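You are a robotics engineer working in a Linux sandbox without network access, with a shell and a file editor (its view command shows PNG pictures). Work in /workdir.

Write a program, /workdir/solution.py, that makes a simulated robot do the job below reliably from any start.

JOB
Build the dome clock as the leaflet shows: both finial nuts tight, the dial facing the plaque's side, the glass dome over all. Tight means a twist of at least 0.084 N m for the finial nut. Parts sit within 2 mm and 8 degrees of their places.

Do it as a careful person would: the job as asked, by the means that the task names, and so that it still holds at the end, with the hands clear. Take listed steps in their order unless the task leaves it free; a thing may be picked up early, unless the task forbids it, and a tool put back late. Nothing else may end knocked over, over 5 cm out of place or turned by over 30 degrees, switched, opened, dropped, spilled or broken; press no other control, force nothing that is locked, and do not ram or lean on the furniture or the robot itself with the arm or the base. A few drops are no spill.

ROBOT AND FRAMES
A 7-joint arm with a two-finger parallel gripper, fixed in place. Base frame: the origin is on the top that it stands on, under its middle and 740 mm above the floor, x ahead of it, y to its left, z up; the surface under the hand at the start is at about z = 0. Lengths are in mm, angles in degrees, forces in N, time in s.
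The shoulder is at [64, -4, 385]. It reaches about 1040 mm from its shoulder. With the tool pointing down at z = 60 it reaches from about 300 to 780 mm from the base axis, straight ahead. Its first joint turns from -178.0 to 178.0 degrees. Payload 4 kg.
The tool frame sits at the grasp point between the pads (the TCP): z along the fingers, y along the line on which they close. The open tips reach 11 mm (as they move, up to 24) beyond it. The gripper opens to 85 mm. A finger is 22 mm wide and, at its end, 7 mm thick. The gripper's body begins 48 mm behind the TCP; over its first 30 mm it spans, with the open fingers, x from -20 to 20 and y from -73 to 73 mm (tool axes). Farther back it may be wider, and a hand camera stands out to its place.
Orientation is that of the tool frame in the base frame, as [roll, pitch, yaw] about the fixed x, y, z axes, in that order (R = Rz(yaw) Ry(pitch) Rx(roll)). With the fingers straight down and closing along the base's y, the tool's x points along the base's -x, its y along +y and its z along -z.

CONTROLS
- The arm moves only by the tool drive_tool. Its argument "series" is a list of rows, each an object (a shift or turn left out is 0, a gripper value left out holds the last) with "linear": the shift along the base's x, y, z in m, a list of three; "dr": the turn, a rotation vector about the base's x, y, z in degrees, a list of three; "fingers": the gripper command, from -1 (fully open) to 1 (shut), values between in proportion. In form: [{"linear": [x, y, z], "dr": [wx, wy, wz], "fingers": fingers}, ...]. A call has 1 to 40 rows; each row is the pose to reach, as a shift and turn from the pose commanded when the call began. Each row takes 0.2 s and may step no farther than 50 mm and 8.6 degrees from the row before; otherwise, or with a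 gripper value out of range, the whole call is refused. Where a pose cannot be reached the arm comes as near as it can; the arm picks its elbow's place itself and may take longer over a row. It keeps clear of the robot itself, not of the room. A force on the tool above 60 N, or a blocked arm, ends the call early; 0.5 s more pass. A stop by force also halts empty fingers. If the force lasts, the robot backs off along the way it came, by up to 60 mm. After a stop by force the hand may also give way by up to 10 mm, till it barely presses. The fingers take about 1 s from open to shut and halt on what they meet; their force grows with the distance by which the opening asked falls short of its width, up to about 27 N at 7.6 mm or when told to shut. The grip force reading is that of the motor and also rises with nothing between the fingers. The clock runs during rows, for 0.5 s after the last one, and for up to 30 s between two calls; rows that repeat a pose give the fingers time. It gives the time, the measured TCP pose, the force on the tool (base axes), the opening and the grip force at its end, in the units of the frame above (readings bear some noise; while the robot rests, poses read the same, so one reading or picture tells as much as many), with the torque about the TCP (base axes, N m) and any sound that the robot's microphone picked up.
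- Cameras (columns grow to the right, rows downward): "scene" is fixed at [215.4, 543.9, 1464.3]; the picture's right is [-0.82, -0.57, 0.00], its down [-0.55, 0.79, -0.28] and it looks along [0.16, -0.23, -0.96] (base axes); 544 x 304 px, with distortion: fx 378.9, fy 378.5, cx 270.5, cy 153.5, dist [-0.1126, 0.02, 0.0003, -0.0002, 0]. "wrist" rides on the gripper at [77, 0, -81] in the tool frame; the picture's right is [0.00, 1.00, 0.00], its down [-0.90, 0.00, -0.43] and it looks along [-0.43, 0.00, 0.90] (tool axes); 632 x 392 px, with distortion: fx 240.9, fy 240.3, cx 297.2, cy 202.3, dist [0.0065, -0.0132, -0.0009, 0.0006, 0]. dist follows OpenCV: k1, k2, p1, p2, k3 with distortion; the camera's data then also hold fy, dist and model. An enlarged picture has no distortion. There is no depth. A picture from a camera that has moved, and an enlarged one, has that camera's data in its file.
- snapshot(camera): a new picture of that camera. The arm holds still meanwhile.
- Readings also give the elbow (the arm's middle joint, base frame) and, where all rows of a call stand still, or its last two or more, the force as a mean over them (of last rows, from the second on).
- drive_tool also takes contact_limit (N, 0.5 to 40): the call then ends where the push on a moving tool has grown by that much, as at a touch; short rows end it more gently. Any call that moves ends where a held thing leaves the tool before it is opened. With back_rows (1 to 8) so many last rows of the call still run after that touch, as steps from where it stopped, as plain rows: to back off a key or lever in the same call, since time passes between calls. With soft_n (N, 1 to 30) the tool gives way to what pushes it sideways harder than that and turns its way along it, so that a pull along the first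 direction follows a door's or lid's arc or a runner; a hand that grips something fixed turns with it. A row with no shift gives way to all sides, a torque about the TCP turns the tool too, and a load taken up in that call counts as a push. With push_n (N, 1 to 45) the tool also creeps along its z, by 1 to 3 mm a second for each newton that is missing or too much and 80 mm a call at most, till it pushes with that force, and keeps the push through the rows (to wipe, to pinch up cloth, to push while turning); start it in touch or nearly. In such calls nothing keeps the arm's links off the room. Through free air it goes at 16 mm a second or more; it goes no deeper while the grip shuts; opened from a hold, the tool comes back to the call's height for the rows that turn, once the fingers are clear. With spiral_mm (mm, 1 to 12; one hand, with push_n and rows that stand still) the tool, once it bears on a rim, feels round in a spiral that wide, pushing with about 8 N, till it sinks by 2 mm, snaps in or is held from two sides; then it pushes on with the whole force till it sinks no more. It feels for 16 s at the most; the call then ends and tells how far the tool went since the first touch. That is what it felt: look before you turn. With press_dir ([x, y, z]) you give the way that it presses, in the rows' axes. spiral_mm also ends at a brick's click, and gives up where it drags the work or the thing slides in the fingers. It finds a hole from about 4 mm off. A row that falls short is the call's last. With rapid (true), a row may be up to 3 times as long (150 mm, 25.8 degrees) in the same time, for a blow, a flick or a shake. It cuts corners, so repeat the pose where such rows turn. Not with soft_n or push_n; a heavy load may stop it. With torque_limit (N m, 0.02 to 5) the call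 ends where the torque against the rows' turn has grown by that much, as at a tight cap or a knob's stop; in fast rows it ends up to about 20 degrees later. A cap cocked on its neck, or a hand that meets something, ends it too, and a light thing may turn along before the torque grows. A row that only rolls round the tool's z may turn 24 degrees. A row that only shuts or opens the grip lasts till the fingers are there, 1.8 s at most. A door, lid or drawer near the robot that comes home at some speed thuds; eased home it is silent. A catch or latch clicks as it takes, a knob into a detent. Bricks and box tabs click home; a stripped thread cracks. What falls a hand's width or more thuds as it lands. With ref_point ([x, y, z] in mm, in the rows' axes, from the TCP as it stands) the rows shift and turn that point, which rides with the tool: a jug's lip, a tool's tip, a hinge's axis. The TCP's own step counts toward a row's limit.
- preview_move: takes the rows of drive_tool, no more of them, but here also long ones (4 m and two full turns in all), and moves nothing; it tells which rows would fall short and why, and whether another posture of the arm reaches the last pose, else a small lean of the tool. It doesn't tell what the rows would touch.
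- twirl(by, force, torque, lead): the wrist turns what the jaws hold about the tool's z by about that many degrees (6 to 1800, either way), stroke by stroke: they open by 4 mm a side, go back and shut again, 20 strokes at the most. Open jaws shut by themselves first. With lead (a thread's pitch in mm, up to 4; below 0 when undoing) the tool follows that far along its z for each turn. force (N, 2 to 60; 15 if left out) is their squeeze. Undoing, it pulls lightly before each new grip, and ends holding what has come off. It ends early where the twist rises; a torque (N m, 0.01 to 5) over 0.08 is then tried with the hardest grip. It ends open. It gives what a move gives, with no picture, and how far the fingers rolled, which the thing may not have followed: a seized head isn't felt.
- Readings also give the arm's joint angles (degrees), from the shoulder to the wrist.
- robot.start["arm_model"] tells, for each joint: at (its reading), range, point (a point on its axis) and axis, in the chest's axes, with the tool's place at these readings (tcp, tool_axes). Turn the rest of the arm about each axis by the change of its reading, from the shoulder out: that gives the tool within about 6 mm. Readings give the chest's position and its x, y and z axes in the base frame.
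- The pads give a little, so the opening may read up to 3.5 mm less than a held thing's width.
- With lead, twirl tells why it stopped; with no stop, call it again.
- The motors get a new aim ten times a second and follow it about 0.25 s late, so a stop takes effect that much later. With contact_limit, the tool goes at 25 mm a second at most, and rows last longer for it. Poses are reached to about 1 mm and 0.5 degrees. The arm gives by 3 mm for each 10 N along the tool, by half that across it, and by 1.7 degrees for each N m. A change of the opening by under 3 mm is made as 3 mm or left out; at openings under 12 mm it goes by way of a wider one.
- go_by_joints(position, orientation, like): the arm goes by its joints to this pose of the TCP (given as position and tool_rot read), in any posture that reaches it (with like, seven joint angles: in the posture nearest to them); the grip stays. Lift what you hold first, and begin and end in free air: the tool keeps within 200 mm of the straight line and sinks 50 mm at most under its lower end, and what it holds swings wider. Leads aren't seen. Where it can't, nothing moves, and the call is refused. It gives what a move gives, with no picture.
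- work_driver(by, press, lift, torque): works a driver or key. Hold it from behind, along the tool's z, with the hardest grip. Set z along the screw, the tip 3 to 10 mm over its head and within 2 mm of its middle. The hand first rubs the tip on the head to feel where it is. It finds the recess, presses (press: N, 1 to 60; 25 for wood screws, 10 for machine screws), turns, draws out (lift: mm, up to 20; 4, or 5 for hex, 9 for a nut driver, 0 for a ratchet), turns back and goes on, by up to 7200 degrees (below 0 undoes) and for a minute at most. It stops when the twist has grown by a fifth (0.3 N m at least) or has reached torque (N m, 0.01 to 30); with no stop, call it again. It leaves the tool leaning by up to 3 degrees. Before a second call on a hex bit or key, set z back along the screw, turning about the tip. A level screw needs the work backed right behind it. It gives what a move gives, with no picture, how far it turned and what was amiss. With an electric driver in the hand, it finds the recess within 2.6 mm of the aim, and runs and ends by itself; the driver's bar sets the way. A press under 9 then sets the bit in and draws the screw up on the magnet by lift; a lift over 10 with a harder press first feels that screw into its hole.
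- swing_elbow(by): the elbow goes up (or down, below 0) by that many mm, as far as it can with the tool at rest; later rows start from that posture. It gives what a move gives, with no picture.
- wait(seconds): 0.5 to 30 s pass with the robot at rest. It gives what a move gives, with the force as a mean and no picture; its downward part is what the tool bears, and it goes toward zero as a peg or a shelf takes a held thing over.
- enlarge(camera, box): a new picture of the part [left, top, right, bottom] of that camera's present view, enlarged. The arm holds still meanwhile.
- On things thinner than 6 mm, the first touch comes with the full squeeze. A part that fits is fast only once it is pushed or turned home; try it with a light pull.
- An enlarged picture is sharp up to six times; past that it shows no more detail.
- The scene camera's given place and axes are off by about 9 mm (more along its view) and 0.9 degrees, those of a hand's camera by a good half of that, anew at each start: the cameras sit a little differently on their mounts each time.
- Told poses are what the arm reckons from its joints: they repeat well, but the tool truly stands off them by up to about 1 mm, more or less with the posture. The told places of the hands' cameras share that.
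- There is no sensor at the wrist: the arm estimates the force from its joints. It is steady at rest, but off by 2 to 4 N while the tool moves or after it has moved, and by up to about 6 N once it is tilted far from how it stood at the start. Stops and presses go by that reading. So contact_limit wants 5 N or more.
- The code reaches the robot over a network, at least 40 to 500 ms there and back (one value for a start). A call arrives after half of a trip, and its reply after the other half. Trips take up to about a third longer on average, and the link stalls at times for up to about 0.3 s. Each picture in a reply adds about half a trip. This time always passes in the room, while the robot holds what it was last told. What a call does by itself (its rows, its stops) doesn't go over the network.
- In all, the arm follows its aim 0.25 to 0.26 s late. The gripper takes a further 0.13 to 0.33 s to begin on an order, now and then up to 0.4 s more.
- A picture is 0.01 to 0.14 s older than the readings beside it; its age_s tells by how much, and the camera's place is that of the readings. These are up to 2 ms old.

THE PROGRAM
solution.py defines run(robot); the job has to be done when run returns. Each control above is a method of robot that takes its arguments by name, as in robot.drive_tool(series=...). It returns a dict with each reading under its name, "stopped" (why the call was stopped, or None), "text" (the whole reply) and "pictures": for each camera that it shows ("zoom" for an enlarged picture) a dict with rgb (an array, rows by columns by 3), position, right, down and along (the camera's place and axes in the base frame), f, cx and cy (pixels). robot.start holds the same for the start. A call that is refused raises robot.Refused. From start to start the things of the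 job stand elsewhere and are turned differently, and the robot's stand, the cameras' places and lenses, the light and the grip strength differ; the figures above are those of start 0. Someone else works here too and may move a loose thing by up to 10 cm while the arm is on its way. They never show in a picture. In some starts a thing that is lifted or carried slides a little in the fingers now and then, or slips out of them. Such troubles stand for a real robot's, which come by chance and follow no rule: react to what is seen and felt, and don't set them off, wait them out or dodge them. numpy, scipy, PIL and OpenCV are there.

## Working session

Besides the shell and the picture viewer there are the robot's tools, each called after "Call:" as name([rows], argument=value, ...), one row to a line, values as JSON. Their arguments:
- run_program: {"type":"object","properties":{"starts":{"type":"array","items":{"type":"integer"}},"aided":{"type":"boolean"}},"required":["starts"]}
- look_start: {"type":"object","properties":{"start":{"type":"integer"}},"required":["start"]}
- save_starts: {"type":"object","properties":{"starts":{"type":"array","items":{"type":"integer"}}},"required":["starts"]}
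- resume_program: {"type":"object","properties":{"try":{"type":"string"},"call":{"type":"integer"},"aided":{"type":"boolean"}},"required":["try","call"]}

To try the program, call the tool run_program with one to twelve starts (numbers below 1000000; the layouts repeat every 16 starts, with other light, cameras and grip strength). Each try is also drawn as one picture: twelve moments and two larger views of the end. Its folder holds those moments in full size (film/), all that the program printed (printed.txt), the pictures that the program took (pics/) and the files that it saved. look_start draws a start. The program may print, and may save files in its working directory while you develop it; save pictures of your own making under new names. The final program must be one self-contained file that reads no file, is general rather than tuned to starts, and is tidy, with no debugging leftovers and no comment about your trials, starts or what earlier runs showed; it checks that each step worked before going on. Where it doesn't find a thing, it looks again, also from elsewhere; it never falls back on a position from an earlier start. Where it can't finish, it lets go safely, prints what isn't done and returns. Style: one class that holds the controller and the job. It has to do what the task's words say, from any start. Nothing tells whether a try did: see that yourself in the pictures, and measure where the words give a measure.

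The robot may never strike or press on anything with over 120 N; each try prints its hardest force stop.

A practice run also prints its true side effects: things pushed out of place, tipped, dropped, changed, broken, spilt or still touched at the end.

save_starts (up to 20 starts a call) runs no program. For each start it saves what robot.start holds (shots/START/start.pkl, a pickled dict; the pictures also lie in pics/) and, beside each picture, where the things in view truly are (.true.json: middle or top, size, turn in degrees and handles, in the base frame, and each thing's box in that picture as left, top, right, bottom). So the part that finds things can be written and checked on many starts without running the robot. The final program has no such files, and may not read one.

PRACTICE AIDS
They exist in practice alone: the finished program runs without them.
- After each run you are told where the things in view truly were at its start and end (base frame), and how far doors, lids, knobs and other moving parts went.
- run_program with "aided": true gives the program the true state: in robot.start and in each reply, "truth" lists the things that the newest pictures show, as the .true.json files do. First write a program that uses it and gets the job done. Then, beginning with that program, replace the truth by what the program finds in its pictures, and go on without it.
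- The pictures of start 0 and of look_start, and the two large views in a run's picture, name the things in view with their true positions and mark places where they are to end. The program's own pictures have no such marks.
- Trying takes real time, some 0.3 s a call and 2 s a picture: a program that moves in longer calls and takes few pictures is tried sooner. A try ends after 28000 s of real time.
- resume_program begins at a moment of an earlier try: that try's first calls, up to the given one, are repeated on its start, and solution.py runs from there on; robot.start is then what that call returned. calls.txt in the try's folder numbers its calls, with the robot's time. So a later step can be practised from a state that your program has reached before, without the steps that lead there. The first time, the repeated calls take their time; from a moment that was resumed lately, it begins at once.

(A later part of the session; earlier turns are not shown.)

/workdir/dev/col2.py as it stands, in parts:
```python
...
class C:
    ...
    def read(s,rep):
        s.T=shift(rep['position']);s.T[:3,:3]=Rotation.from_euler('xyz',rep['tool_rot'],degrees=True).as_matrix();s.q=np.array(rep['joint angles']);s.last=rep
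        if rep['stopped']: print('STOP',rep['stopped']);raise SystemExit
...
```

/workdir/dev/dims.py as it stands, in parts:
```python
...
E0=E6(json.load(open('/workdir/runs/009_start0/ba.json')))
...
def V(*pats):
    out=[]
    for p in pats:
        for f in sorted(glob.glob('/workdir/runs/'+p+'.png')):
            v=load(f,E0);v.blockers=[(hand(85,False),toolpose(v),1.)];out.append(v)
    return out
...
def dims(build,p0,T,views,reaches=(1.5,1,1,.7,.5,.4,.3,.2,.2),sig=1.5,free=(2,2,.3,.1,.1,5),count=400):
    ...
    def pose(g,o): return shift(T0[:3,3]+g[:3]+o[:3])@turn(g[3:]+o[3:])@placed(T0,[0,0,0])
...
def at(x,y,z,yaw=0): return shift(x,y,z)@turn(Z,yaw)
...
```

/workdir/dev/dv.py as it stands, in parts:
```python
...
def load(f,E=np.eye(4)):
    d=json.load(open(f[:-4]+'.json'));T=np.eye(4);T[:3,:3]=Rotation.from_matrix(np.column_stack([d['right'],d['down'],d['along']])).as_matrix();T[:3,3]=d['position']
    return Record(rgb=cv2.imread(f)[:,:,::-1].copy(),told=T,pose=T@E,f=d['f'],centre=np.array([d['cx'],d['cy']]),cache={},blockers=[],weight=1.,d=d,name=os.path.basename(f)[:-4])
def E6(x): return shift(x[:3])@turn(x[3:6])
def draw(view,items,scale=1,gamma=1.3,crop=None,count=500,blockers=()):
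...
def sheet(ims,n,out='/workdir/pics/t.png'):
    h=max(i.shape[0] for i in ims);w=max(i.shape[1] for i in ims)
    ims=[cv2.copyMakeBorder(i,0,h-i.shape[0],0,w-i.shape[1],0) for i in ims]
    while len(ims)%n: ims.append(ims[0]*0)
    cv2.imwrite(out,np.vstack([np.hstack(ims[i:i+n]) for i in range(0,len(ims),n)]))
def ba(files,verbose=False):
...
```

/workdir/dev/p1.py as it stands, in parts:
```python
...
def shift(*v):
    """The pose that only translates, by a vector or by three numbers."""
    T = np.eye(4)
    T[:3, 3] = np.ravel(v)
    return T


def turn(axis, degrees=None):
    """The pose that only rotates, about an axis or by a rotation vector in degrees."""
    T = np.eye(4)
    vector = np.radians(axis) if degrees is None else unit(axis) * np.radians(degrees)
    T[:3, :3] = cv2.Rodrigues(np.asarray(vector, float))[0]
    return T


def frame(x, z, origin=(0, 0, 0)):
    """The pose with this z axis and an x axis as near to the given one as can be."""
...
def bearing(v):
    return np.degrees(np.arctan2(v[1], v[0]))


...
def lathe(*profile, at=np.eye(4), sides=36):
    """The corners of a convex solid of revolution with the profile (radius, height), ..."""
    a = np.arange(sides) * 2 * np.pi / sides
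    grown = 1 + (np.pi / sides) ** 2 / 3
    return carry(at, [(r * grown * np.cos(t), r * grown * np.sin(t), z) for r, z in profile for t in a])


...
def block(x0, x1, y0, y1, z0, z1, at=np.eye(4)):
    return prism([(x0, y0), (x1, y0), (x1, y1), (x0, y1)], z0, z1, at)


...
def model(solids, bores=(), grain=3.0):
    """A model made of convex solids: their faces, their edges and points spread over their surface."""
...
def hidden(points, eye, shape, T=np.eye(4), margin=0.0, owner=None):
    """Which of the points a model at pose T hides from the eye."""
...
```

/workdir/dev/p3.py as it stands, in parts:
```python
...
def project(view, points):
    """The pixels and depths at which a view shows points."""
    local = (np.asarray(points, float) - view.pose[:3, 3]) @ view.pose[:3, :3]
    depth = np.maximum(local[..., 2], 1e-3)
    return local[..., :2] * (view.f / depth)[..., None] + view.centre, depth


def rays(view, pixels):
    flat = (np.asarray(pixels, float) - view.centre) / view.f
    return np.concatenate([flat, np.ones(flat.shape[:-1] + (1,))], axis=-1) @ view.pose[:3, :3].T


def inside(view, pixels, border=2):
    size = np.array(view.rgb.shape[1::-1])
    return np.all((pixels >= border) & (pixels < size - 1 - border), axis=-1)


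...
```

View /workdir/pics/t.png

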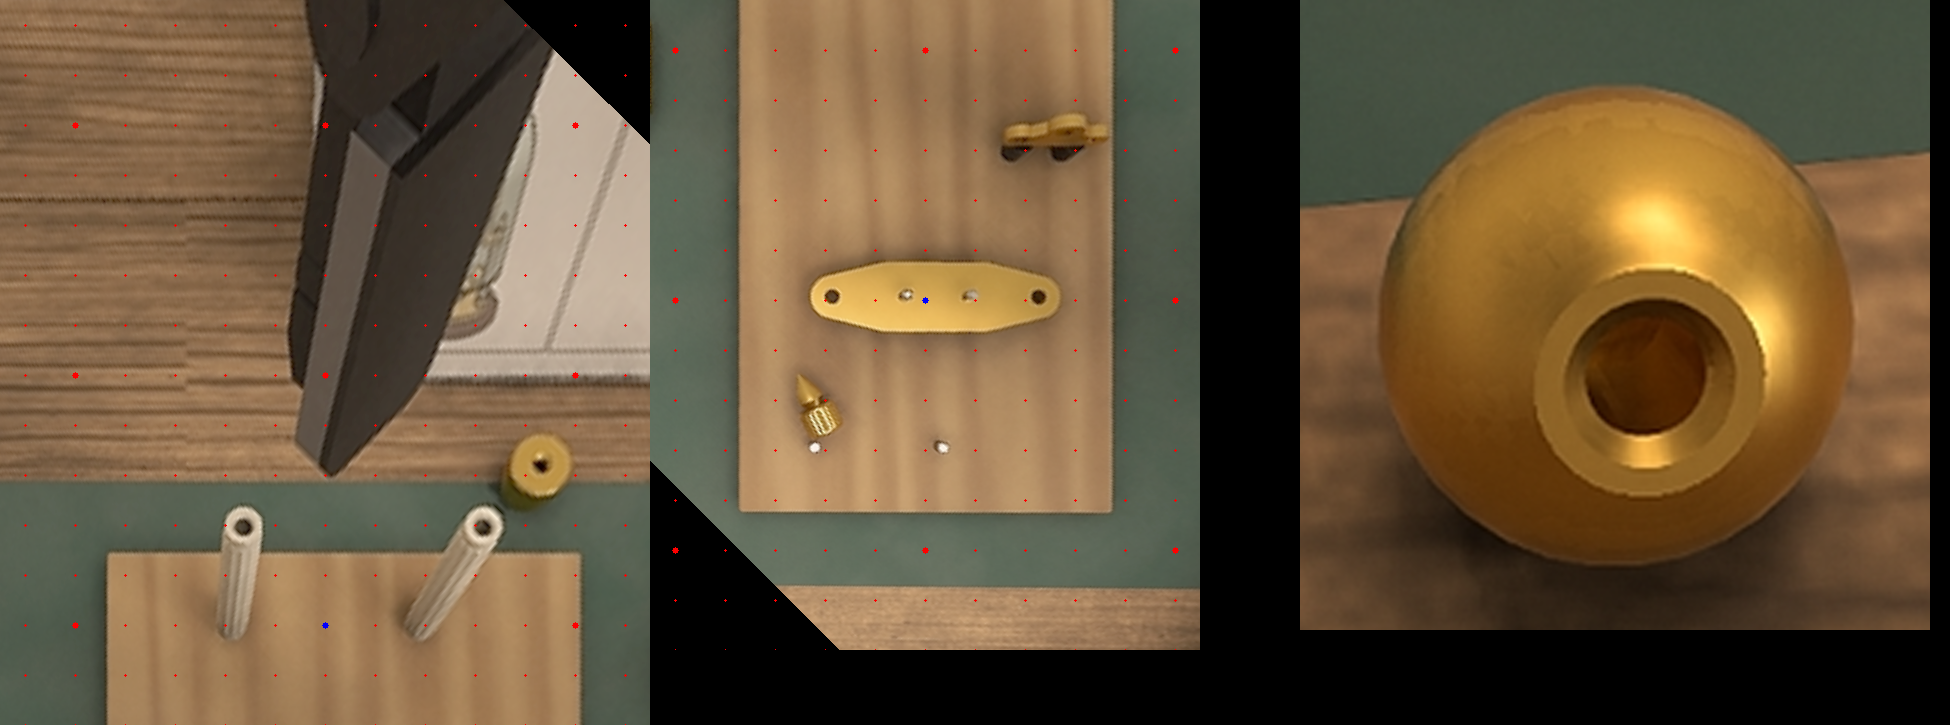

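```bash
cd /workdir && python3 - <<'E'
s=open('/workdir/dev/t5.py').read()
s=s[:s.index("a=ortho(")]
open('/workdir/dev/ortho.py','w').write(s)
E
cat > dev/t5.py <<'E'
exec(open('/workdir/dev/ortho.py').read())
a=ortho(V('006_start0/b1_180')[0],at(641.7,245.6,9,-135),-110,120,-230,50,.4)
b=ortho(V('006_start0/b2_180')[0],at(295.26,50.96,9,-134.73),-90,90,-110,170,.4)
ims=[a,b]
for n in ('s0w','s5w'):
    v=V('009_start0/'+n)[0];d=v.pose[:3,3]-[304,-209,0];ims.append(ortho(v,frame(np.cross(Z,d),d*[1,1,0],(304,-209,0)),-70,70,-60,200,.4))
sheet(ims,4)
E
python3 dev/t5.py; cat runs/009_start0/truth.json | python3 -c "
import json,sys
for t in json.load(sys.stdin):
    if not any(k in t['name'] for k in ('ball','nut','plinth','column')): print({k:v for k,v in t.items() if k!='box'})"
```

```text
{'name': 'dome clock base', 'centre': [486.0, 109.0, 50.0], 'size': [128.0, 130.0, 99.0], 'yaw': -45.0, 'tilt': 0, 'foot_top_z': [0.0, 99.0]}
{'name': 'guard cup', 'centre': [626.0, 142.0, 7.0], 'size': [23.0, 23.0, 13.0], 'yaw': 10.0, 'tilt': 0, 'foot_top_z': [0.0, 13.0]}
{'name': 'pendulum carrier', 'centre': [629.0, 357.0, 38.0], 'size': [41.0, 41.0, 58.0], 'yaw': 113.0, 'tilt': 0, 'foot_top_z': [9.0, 67.0]}
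{'name': 'clock platform', 'centre': [295.0, 51.0, 25.0], 'size': [94.0, 26.0, 12.0], 'yaw': -135.0, 'tilt': 0, 'foot_top_z': [19.0, 31.0]}
{'name': 'dome clock movement', 'centre': [300.0, 298.0, 27.0], 'size': [52.0, 29.0, 54.0], 'yaw': -152.0, 'tilt': 0, 'foot_top_z': [0.0, 54.0]}
{'name': 'dial crest', 'centre': [307.0, -22.0, 27.0], 'size': [38.0, 4.0, 26.0], 'yaw': -135.0, 'tilt': 0, 'foot_top_z': [14.0, 40.0]}
{'name': 'glass dome', 'centre': [304.0, -209.0, 89.0], 'size': [104.0, 106.0, 178.0], 'yaw': -170.0, 'tilt': 0, 'foot_top_z': [0.0, 178.0]}
```

View /workdir/pics/t.png

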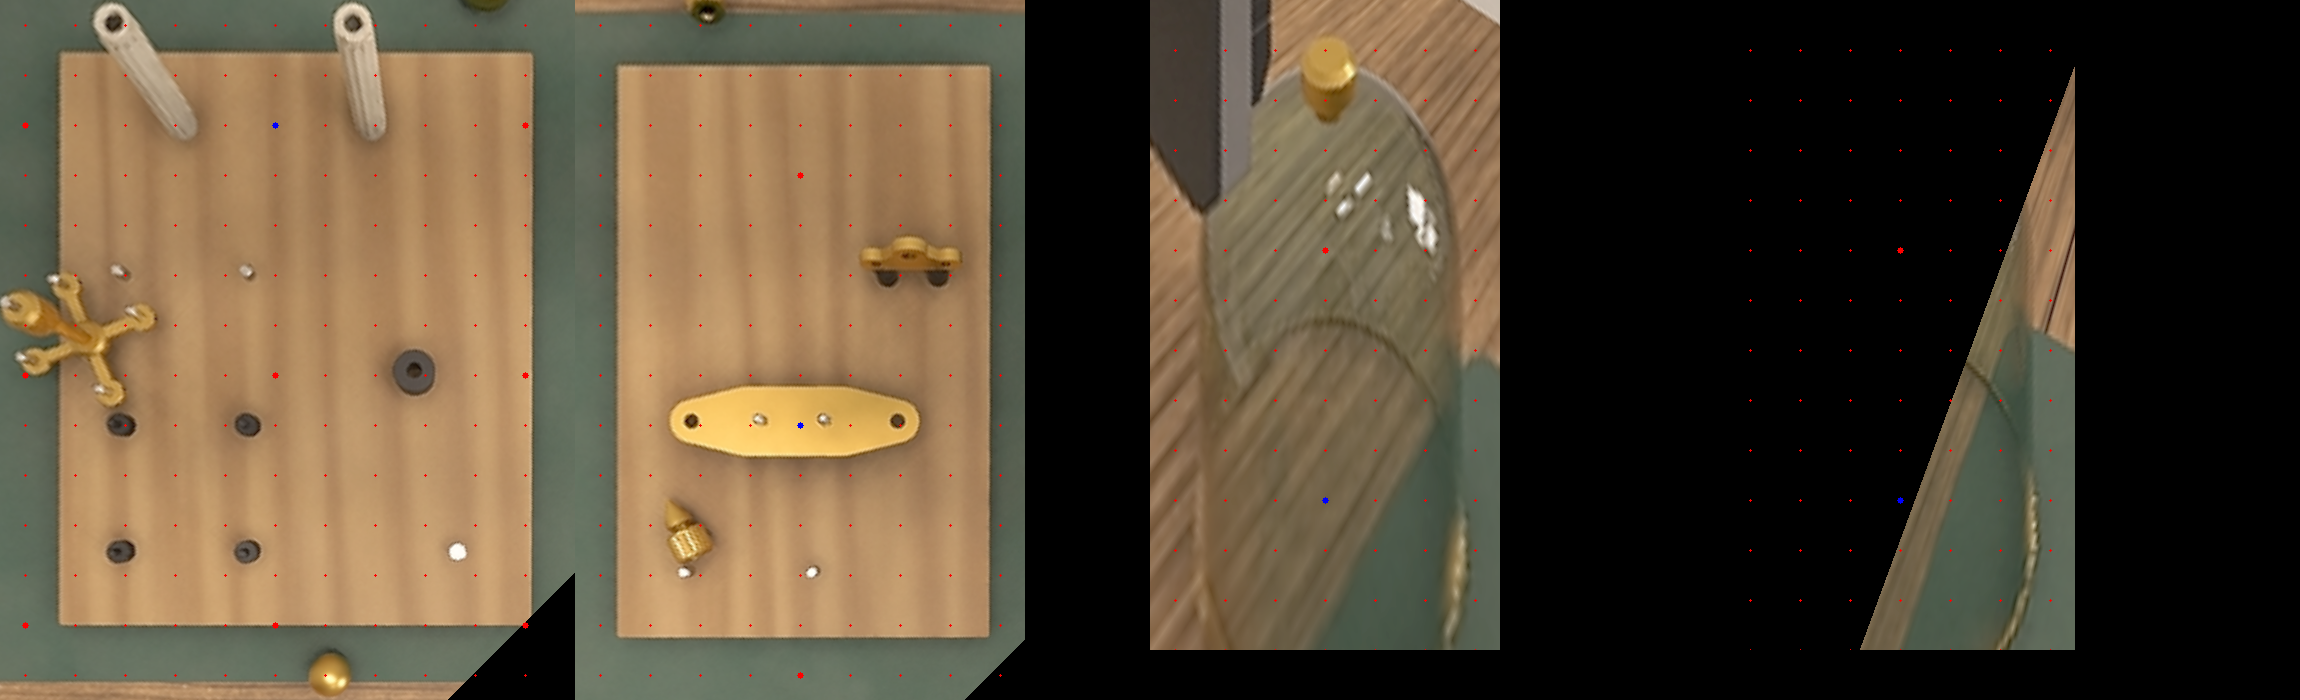

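```bash
cd /workdir && python3 - <<'E'
import json,numpy as np
for s in range(16):
    t=json.load(open(f'shots/{s}/pics/000_scene.true.json'))['things']+json.load(open(f'shots/{s}/pics/000_wrist.true.json'))['things']
    g=lambda n:[x for i,x in enumerate(t) if n in x['name'] and x['centre'] not in [y['centre'] for y in t[:i]]]
    def rel(a,b):
        d=np.subtract(b['centre'],a['centre']);c,sn=np.cos(np.radians(a['yaw'])),np.sin(np.radians(a['yaw']));return (round(d[0]*c+d[1]*sn),round(-d[0]*sn+d[1]*c),round(b['yaw']-a['yaw']))
    p,c,k=g('platform'),g('crest'),g('fluted')
    print(s,rel(p[0],c[0]) if p and c else None,rel(k[0],k[1]) if len(k)==2 else None,[(x['name'],x['centre'],x['size'],x['yaw']) for x in t if not any(q in x['name'] for q in ('dome','ball','nut','plinth','column','cup','carrier','crest','platform'))][:3],[ (x['centre'][:2],x['yaw']) for x in g('glass')+g('base')])
E
cat > dev/t5.py <<'E'
exec(open('/workdir/dev/dims.py').read())
def dome(p):
    return [lathe((p.rg,p.zr),*[(p.rg*np.cos(t),p.zs+p.h*np.sin(t)) for t in np.linspace(0,1.45,9)],sides=48),lathe((p.rr,0),(p.rr,p.zr),sides=48),lathe((p.rn,p.zs+p.h-1),(p.rn,p.zk0)),lathe((p.rk-1.5,p.zk0),(p.rk,p.zk0+1.5),(p.rk,p.zk1),(p.rk2,p.zt))],[]
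vs=[]
for R,pose in (('009_start0',(304,-209)),('009_start2',None),('009_start10',None)):
    t=[x for x in json.load(open(f'runs/{R}/truth.json')) if 'glass' in x['name']][0];E0=E6(json.load(open(f'runs/{R}/ba.json')));P=np.array(t['centre'])
    for v in V(R+'/[scw]*',R+'/f*'):
        if 'scene' in v.name or 'film' in v.name: continue
        if inside(v,project(v,P+[0,0,80])[0],15) and not hidden([P+[0,0,80]],v.pose[:3,3],*v.blockers[0]).any(): vs.append((v.f/project(v,P+[0,0,80])[1],R,v,P))
vs.sort(key=lambda a:-a[0]);m=model(*dome(Record(rg=52.3,zr=3,zs=110,h=50,rr=53,rn=6,zk0=166,rk=10,zk1=176,rk2=8,zt=178)),grain=50)
ims=[]
for k,R,v,P in vs[:6]:
    im=draw(v,[(m,shift(P[0],P[1],0))],2,count=250);u=project(v,P+[0,0,60])[0]*2;ims.append(cv2.getRectSubPix(im,(500,500),tuple(map(float,u)))[::-1,::-1])
sheet(ims,3)
E
sed -i "s/for f in sorted(glob.glob('\/workdir\/runs\/'+p+'.png')):/for f in [f for f in sorted(glob.glob('\/workdir\/runs\/'+p+'.png')) if 'film' not in f and 'scene' not in f]:/" dev/dims.py; python3 dev/t5.py
```

```text
0 (43, 60, 0) (75, 0, 0) [] [([304.0, -209.0], -170.0), ([486.0, 109.0], -45.0)]
1 (45, 60, 0) (76, 1, 0) [] [([241.0, -60.0], -136.0), ([339.0, 341.0], 123.0)]
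2 (44, 59, 0) (75, -1, 0) [] [([327.0, -8.0], 160.0), ([306.0, 370.0], -166.0)]
3 (43, 61, 0) (74, 0, 0) [] [([262.0, -114.0], -113.0), ([509.0, 156.0], -135.0)]
4 (44, 60, 0) (75, 0, 0) [] [([216.0, -156.0], -118.0), ([532.0, 75.0], 42.0)]
5 (44, 60, 0) (75, 0, 0) [] [([288.0, -243.0], 161.0), ([464.0, 123.0], -133.0)]
6 (44, 59, 0) (75, 0, 0) [] [([241.0, -147.0], -40.0), ([566.0, 101.0], -134.0)]
7 (44, 60, 0) (75, 0, 0) [] [([196.0, -125.0], 152.0), ([473.0, 149.0], -134.0)]
8 (44, 61, 0) (75, 0, 0) [] [([141.0, -224.0], 119.0), ([368.0, 58.0], 134.0)]
9 (44, 60, 0) (75, 0, 0) [] [([251.0, -114.0], 92.0), ([465.0, 194.0], -137.0)]
10 (44, 60, 0) (75, 0, 0) [] [([855.0, 197.0], 31.0), ([486.0, 269.0], 0.0)]
11 (44, 59, 0) (76, -1, 0) [] [([276.0, -157.0], -56.0), ([507.0, 145.0], -120.0)]
12 None (75, -1, 0) [] [([226.0, 40.0], -74.0), ([259.0, 412.0], -169.0)]
13 (45, 59, 0) (75, 0, 0) [] [([824.0, 207.0], 8.0), ([470.0, 214.0], -4.0)]
14 (44, 61, 0) (75, 0, 0) [] [([251.0, -135.0], -120.0), ([569.0, 95.0], -164.0)]
15 (44, 59, 0) (75, -1, 0) [] [([228.0, -219.0], 61.0), ([455.0, 37.0], -131.0)]
```

View /workdir/pics/t.png

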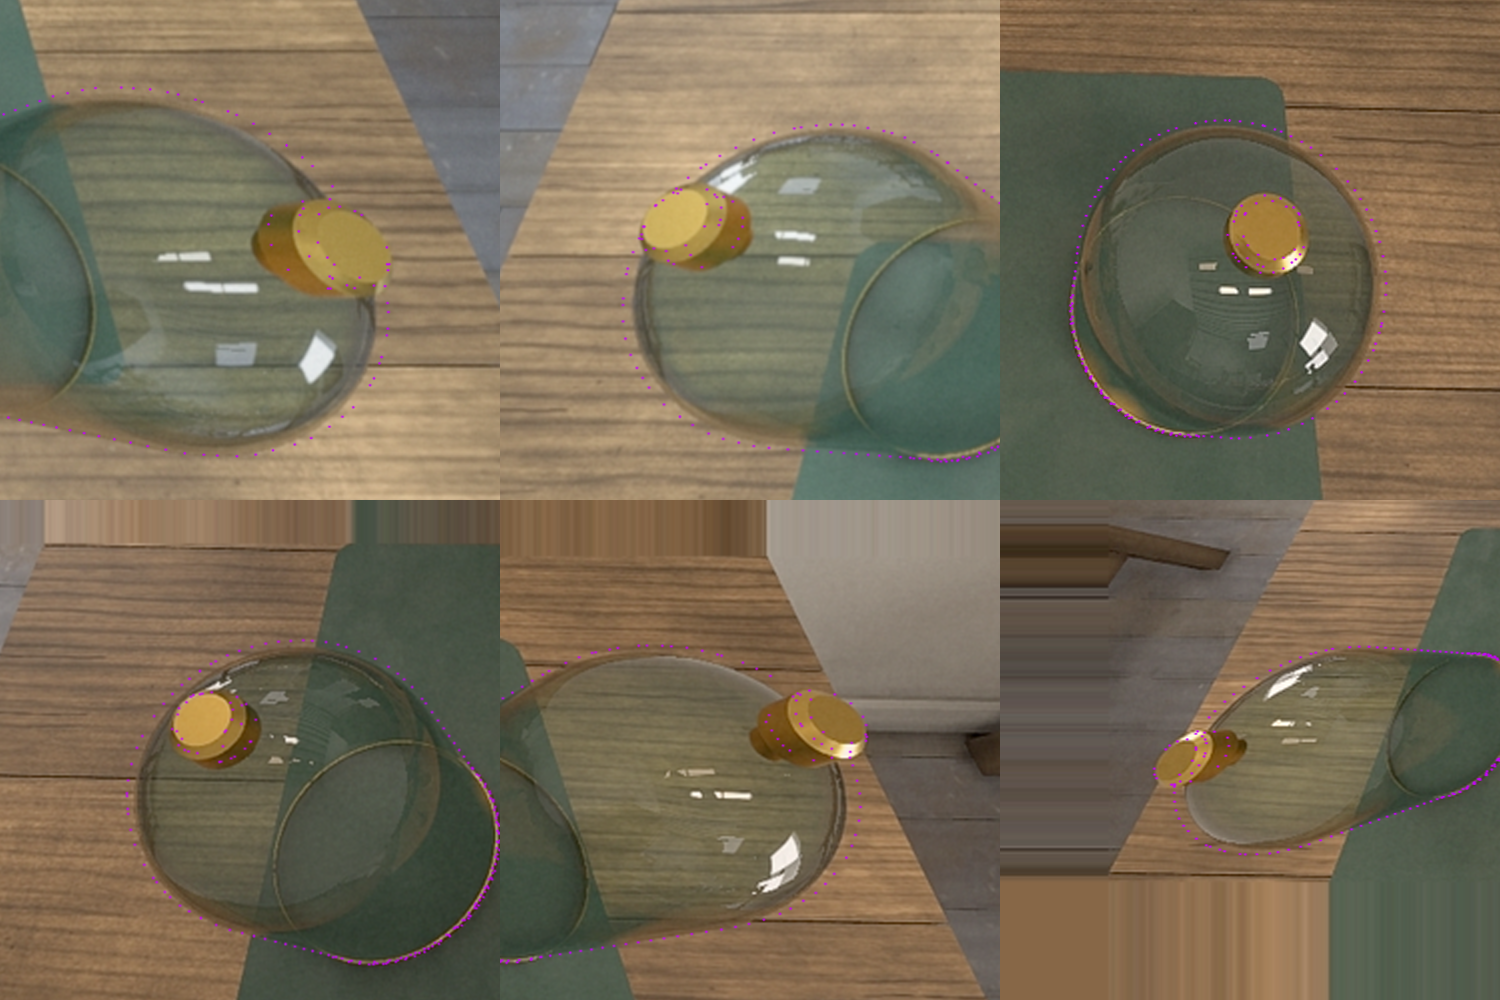

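```bash
cd /workdir && cat > dev/t5.py <<'E'
exec(open('/workdir/dev/dims.py').read())
def dome(p):
    return [lathe((p.rg,p.zr),*[(p.rg*np.cos(t),p.zs+p.h*np.sin(t)) for t in np.linspace(0,1.45,9)],sides=48),lathe((p.rr,0),(p.rr,p.zr),sides=48),lathe((p.rn,p.zs+p.h-1),(p.rn,p.zk0)),lathe((p.rk-1.5,p.zk0),(p.rk,p.zk0+1.5),(p.rk,p.zk1),(p.rk2,p.zt))],[]
O=[]
for R in ('009_start2','009_start10'):
    t=[x for x in json.load(open(f'runs/{R}/truth.json')) if 'glass' in x['name']][0];E0=E6(json.load(open(f'runs/{R}/ba.json')));P=np.array(t['centre']);vs=[]
    for v in V(R+'/s[0-9]*',R+'/f*',R+'/w*'):
        if inside(v,project(v,P+[0,0,80])[0],15) and not hidden([P+[0,0,80]],v.pose[:3,3],*v.blockers[0]).any(): vs.append(v)
    ims=dims(dome,dict(rg=52,zr=3,zs=106,h=50,rr=53,rn=6,zk0=163,rk=11,zk1=175.5,rk2=8.7,zt=178),at(P[0],P[1],0),vs,reaches=(1.5,1,1,.7,.5,.5),count=900,sig=1)
E0=E6(json.load(open(f'runs/009_start0/ba.json')))
def leaf(p): return [block(-p.w,p.w,0,p.t,0,p.h,shift(0,0,p.z)@turn(X,-p.a))],[]
vs=V('009_start0/s[0-2]w','009_start0/w[0-3]','009_start0/f0','010_start0/base_90','010_start0/base_180','010_start0/car_135')
ims=dims(leaf,dict(w=190,t=4,h=275,z=3,a=15),at(635,-41,0,-135)@shift(0,-52,0),vs,reaches=(10,8,6,4,3,2,1.5,1,1),count=300,sig=10,free=(30,30,.1,.1,.1,5))
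sheet([ims[i] for i in (0,1,2,4,8,10)],3)
E
python3 dev/t5.py
```

```text
{'rg': 50.92, 'zr': 2.71, 'zs': 107.53, 'h': 48.03, 'rr': 53.44, 'rn': 5.64, 'zk0': 163.52, 'rk': 10.95, 'zk1': 174.46, 'rk2': 7.94, 'zt': 177.76} 
 pose [326.82  -8.01  -0.05] [-0.   -0.02  1.74] off [0.7  1.45 1.05 0.25 0.2  0.01]
{'rg': 50.74, 'zr': -0.04, 'zs': 105.75, 'h': 51.92, 'rr': 53.75, 'rn': 6.08, 'zk0': 163.1, 'rk': 10.48, 'zk1': 174.31, 'rk2': 8.0, 'zt': 178.22} 
 pose [855.47 196.7   -0.19] [ 0.01 -0.06 -0.57] off [2.52 0.55 1.76 0.08 0.31 0.  ]
{'w': 177.92, 't': -0.16, 'h': 285.2, 'z': -5.27, 'a': 14.33} 
 pose [602.09   6.2   -0.  ] [ 0.02 -0.02 -1.43] off [4.14 2.26 2.18 0.47 0.29 0.32]
```

View /workdir/pics/t.png

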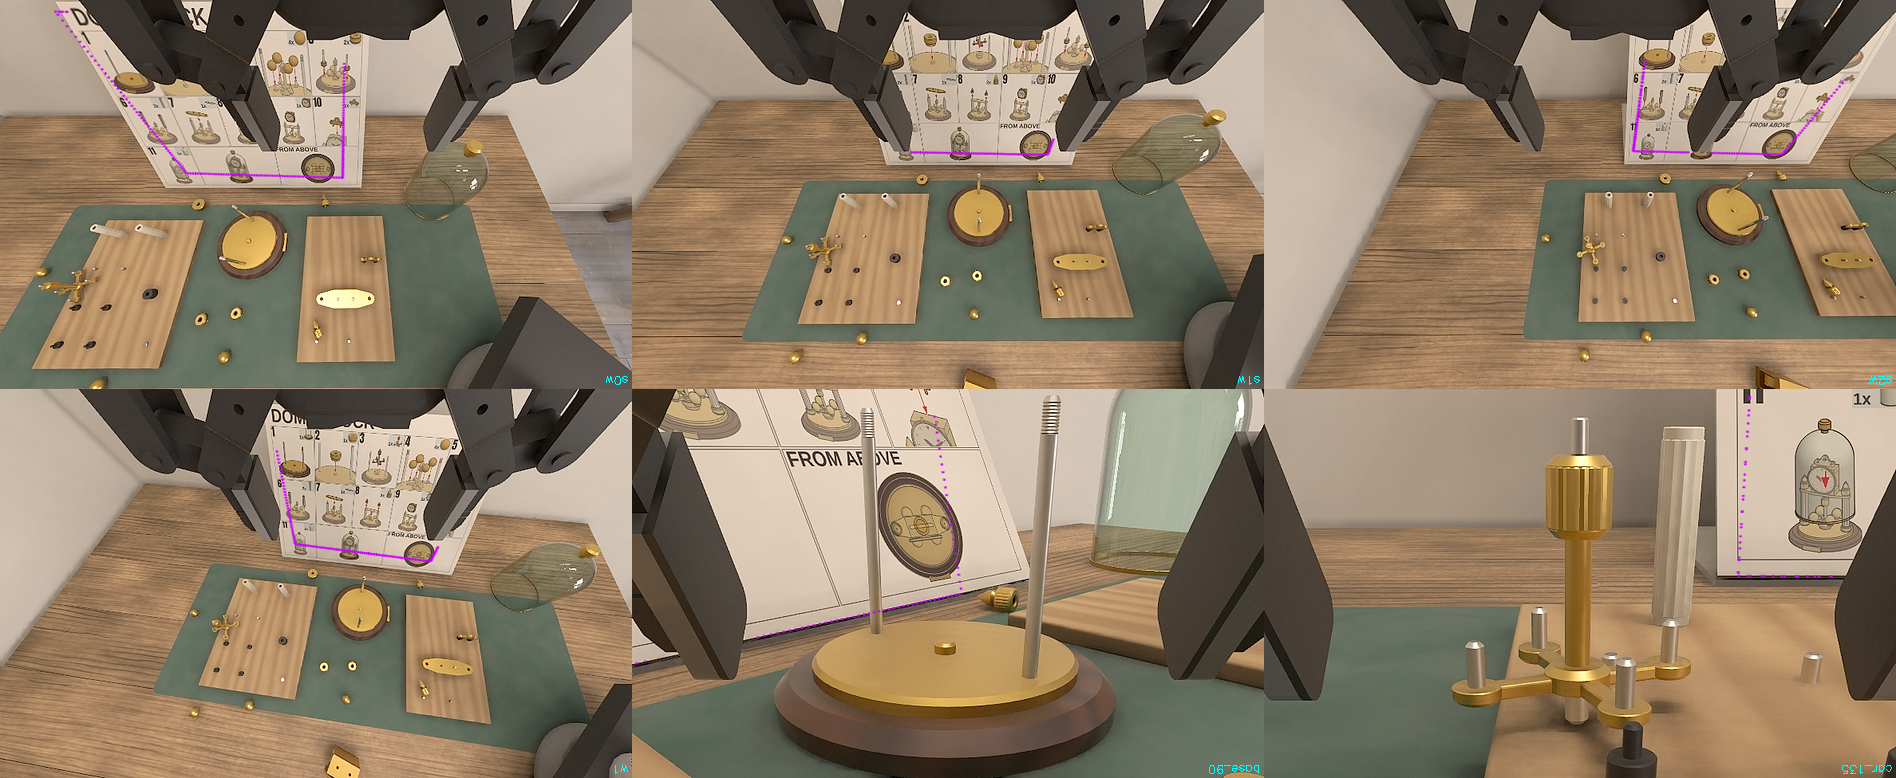

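```bash
cd /workdir && cat > dev/t5.py <<'E'
exec(open('/workdir/dev/dims.py').read())
v=V('009_start0/s0w')[0];H=v.rgb.shape[0]
def g(x,y,z=3):
    r=rays(v,[631-x,H-1-y]);o=v.pose[:3,3];return o+r*(z-o[2])/r[2]
a,b=g(165,187),g(362,187);print(a,b,np.linalg.norm(a-b),bearing(b-a),(a+b)/2)
def leaf(p): return [block(-p.w,p.w,0,.1,0,p.h,shift(0,0,p.z)@turn(X,-p.a))],[]
vs=V('009_start0/s[0-2]w','009_start0/w[0-3]','009_start0/f0','009_start0/s[345]w','010_start0/base_90','010_start0/base_180','010_start0/car_135')
ims=dims(leaf,dict(w=np.linalg.norm(a-b)/2,h=275,z=3,a=17),at(*((a+b)/2)[:2],0,-135),vs,reaches=(6,4,3,2,1.5,1,1),count=300,sig=10,free=(30,30,.1,.1,.1,5))
sheet([ims[i] for i in (0,3,5,6,9,12)],3)
E
python3 dev/t5.py
```

```text
[717.83 175.08   3.  ] [ 416.56 -124.65    3.  ] 424.9796236934291 -135.1471977537456 [567.19  25.22   3.  ]
{'w': 211.88, 'h': 256.15, 'z': 3.3, 'a': 30.07} 
 pose [567.1   25.71  -0.  ] [-0.01  0.01 -0.12] off [1.44 1.11 1.97 0.17 0.15 0.09]
```

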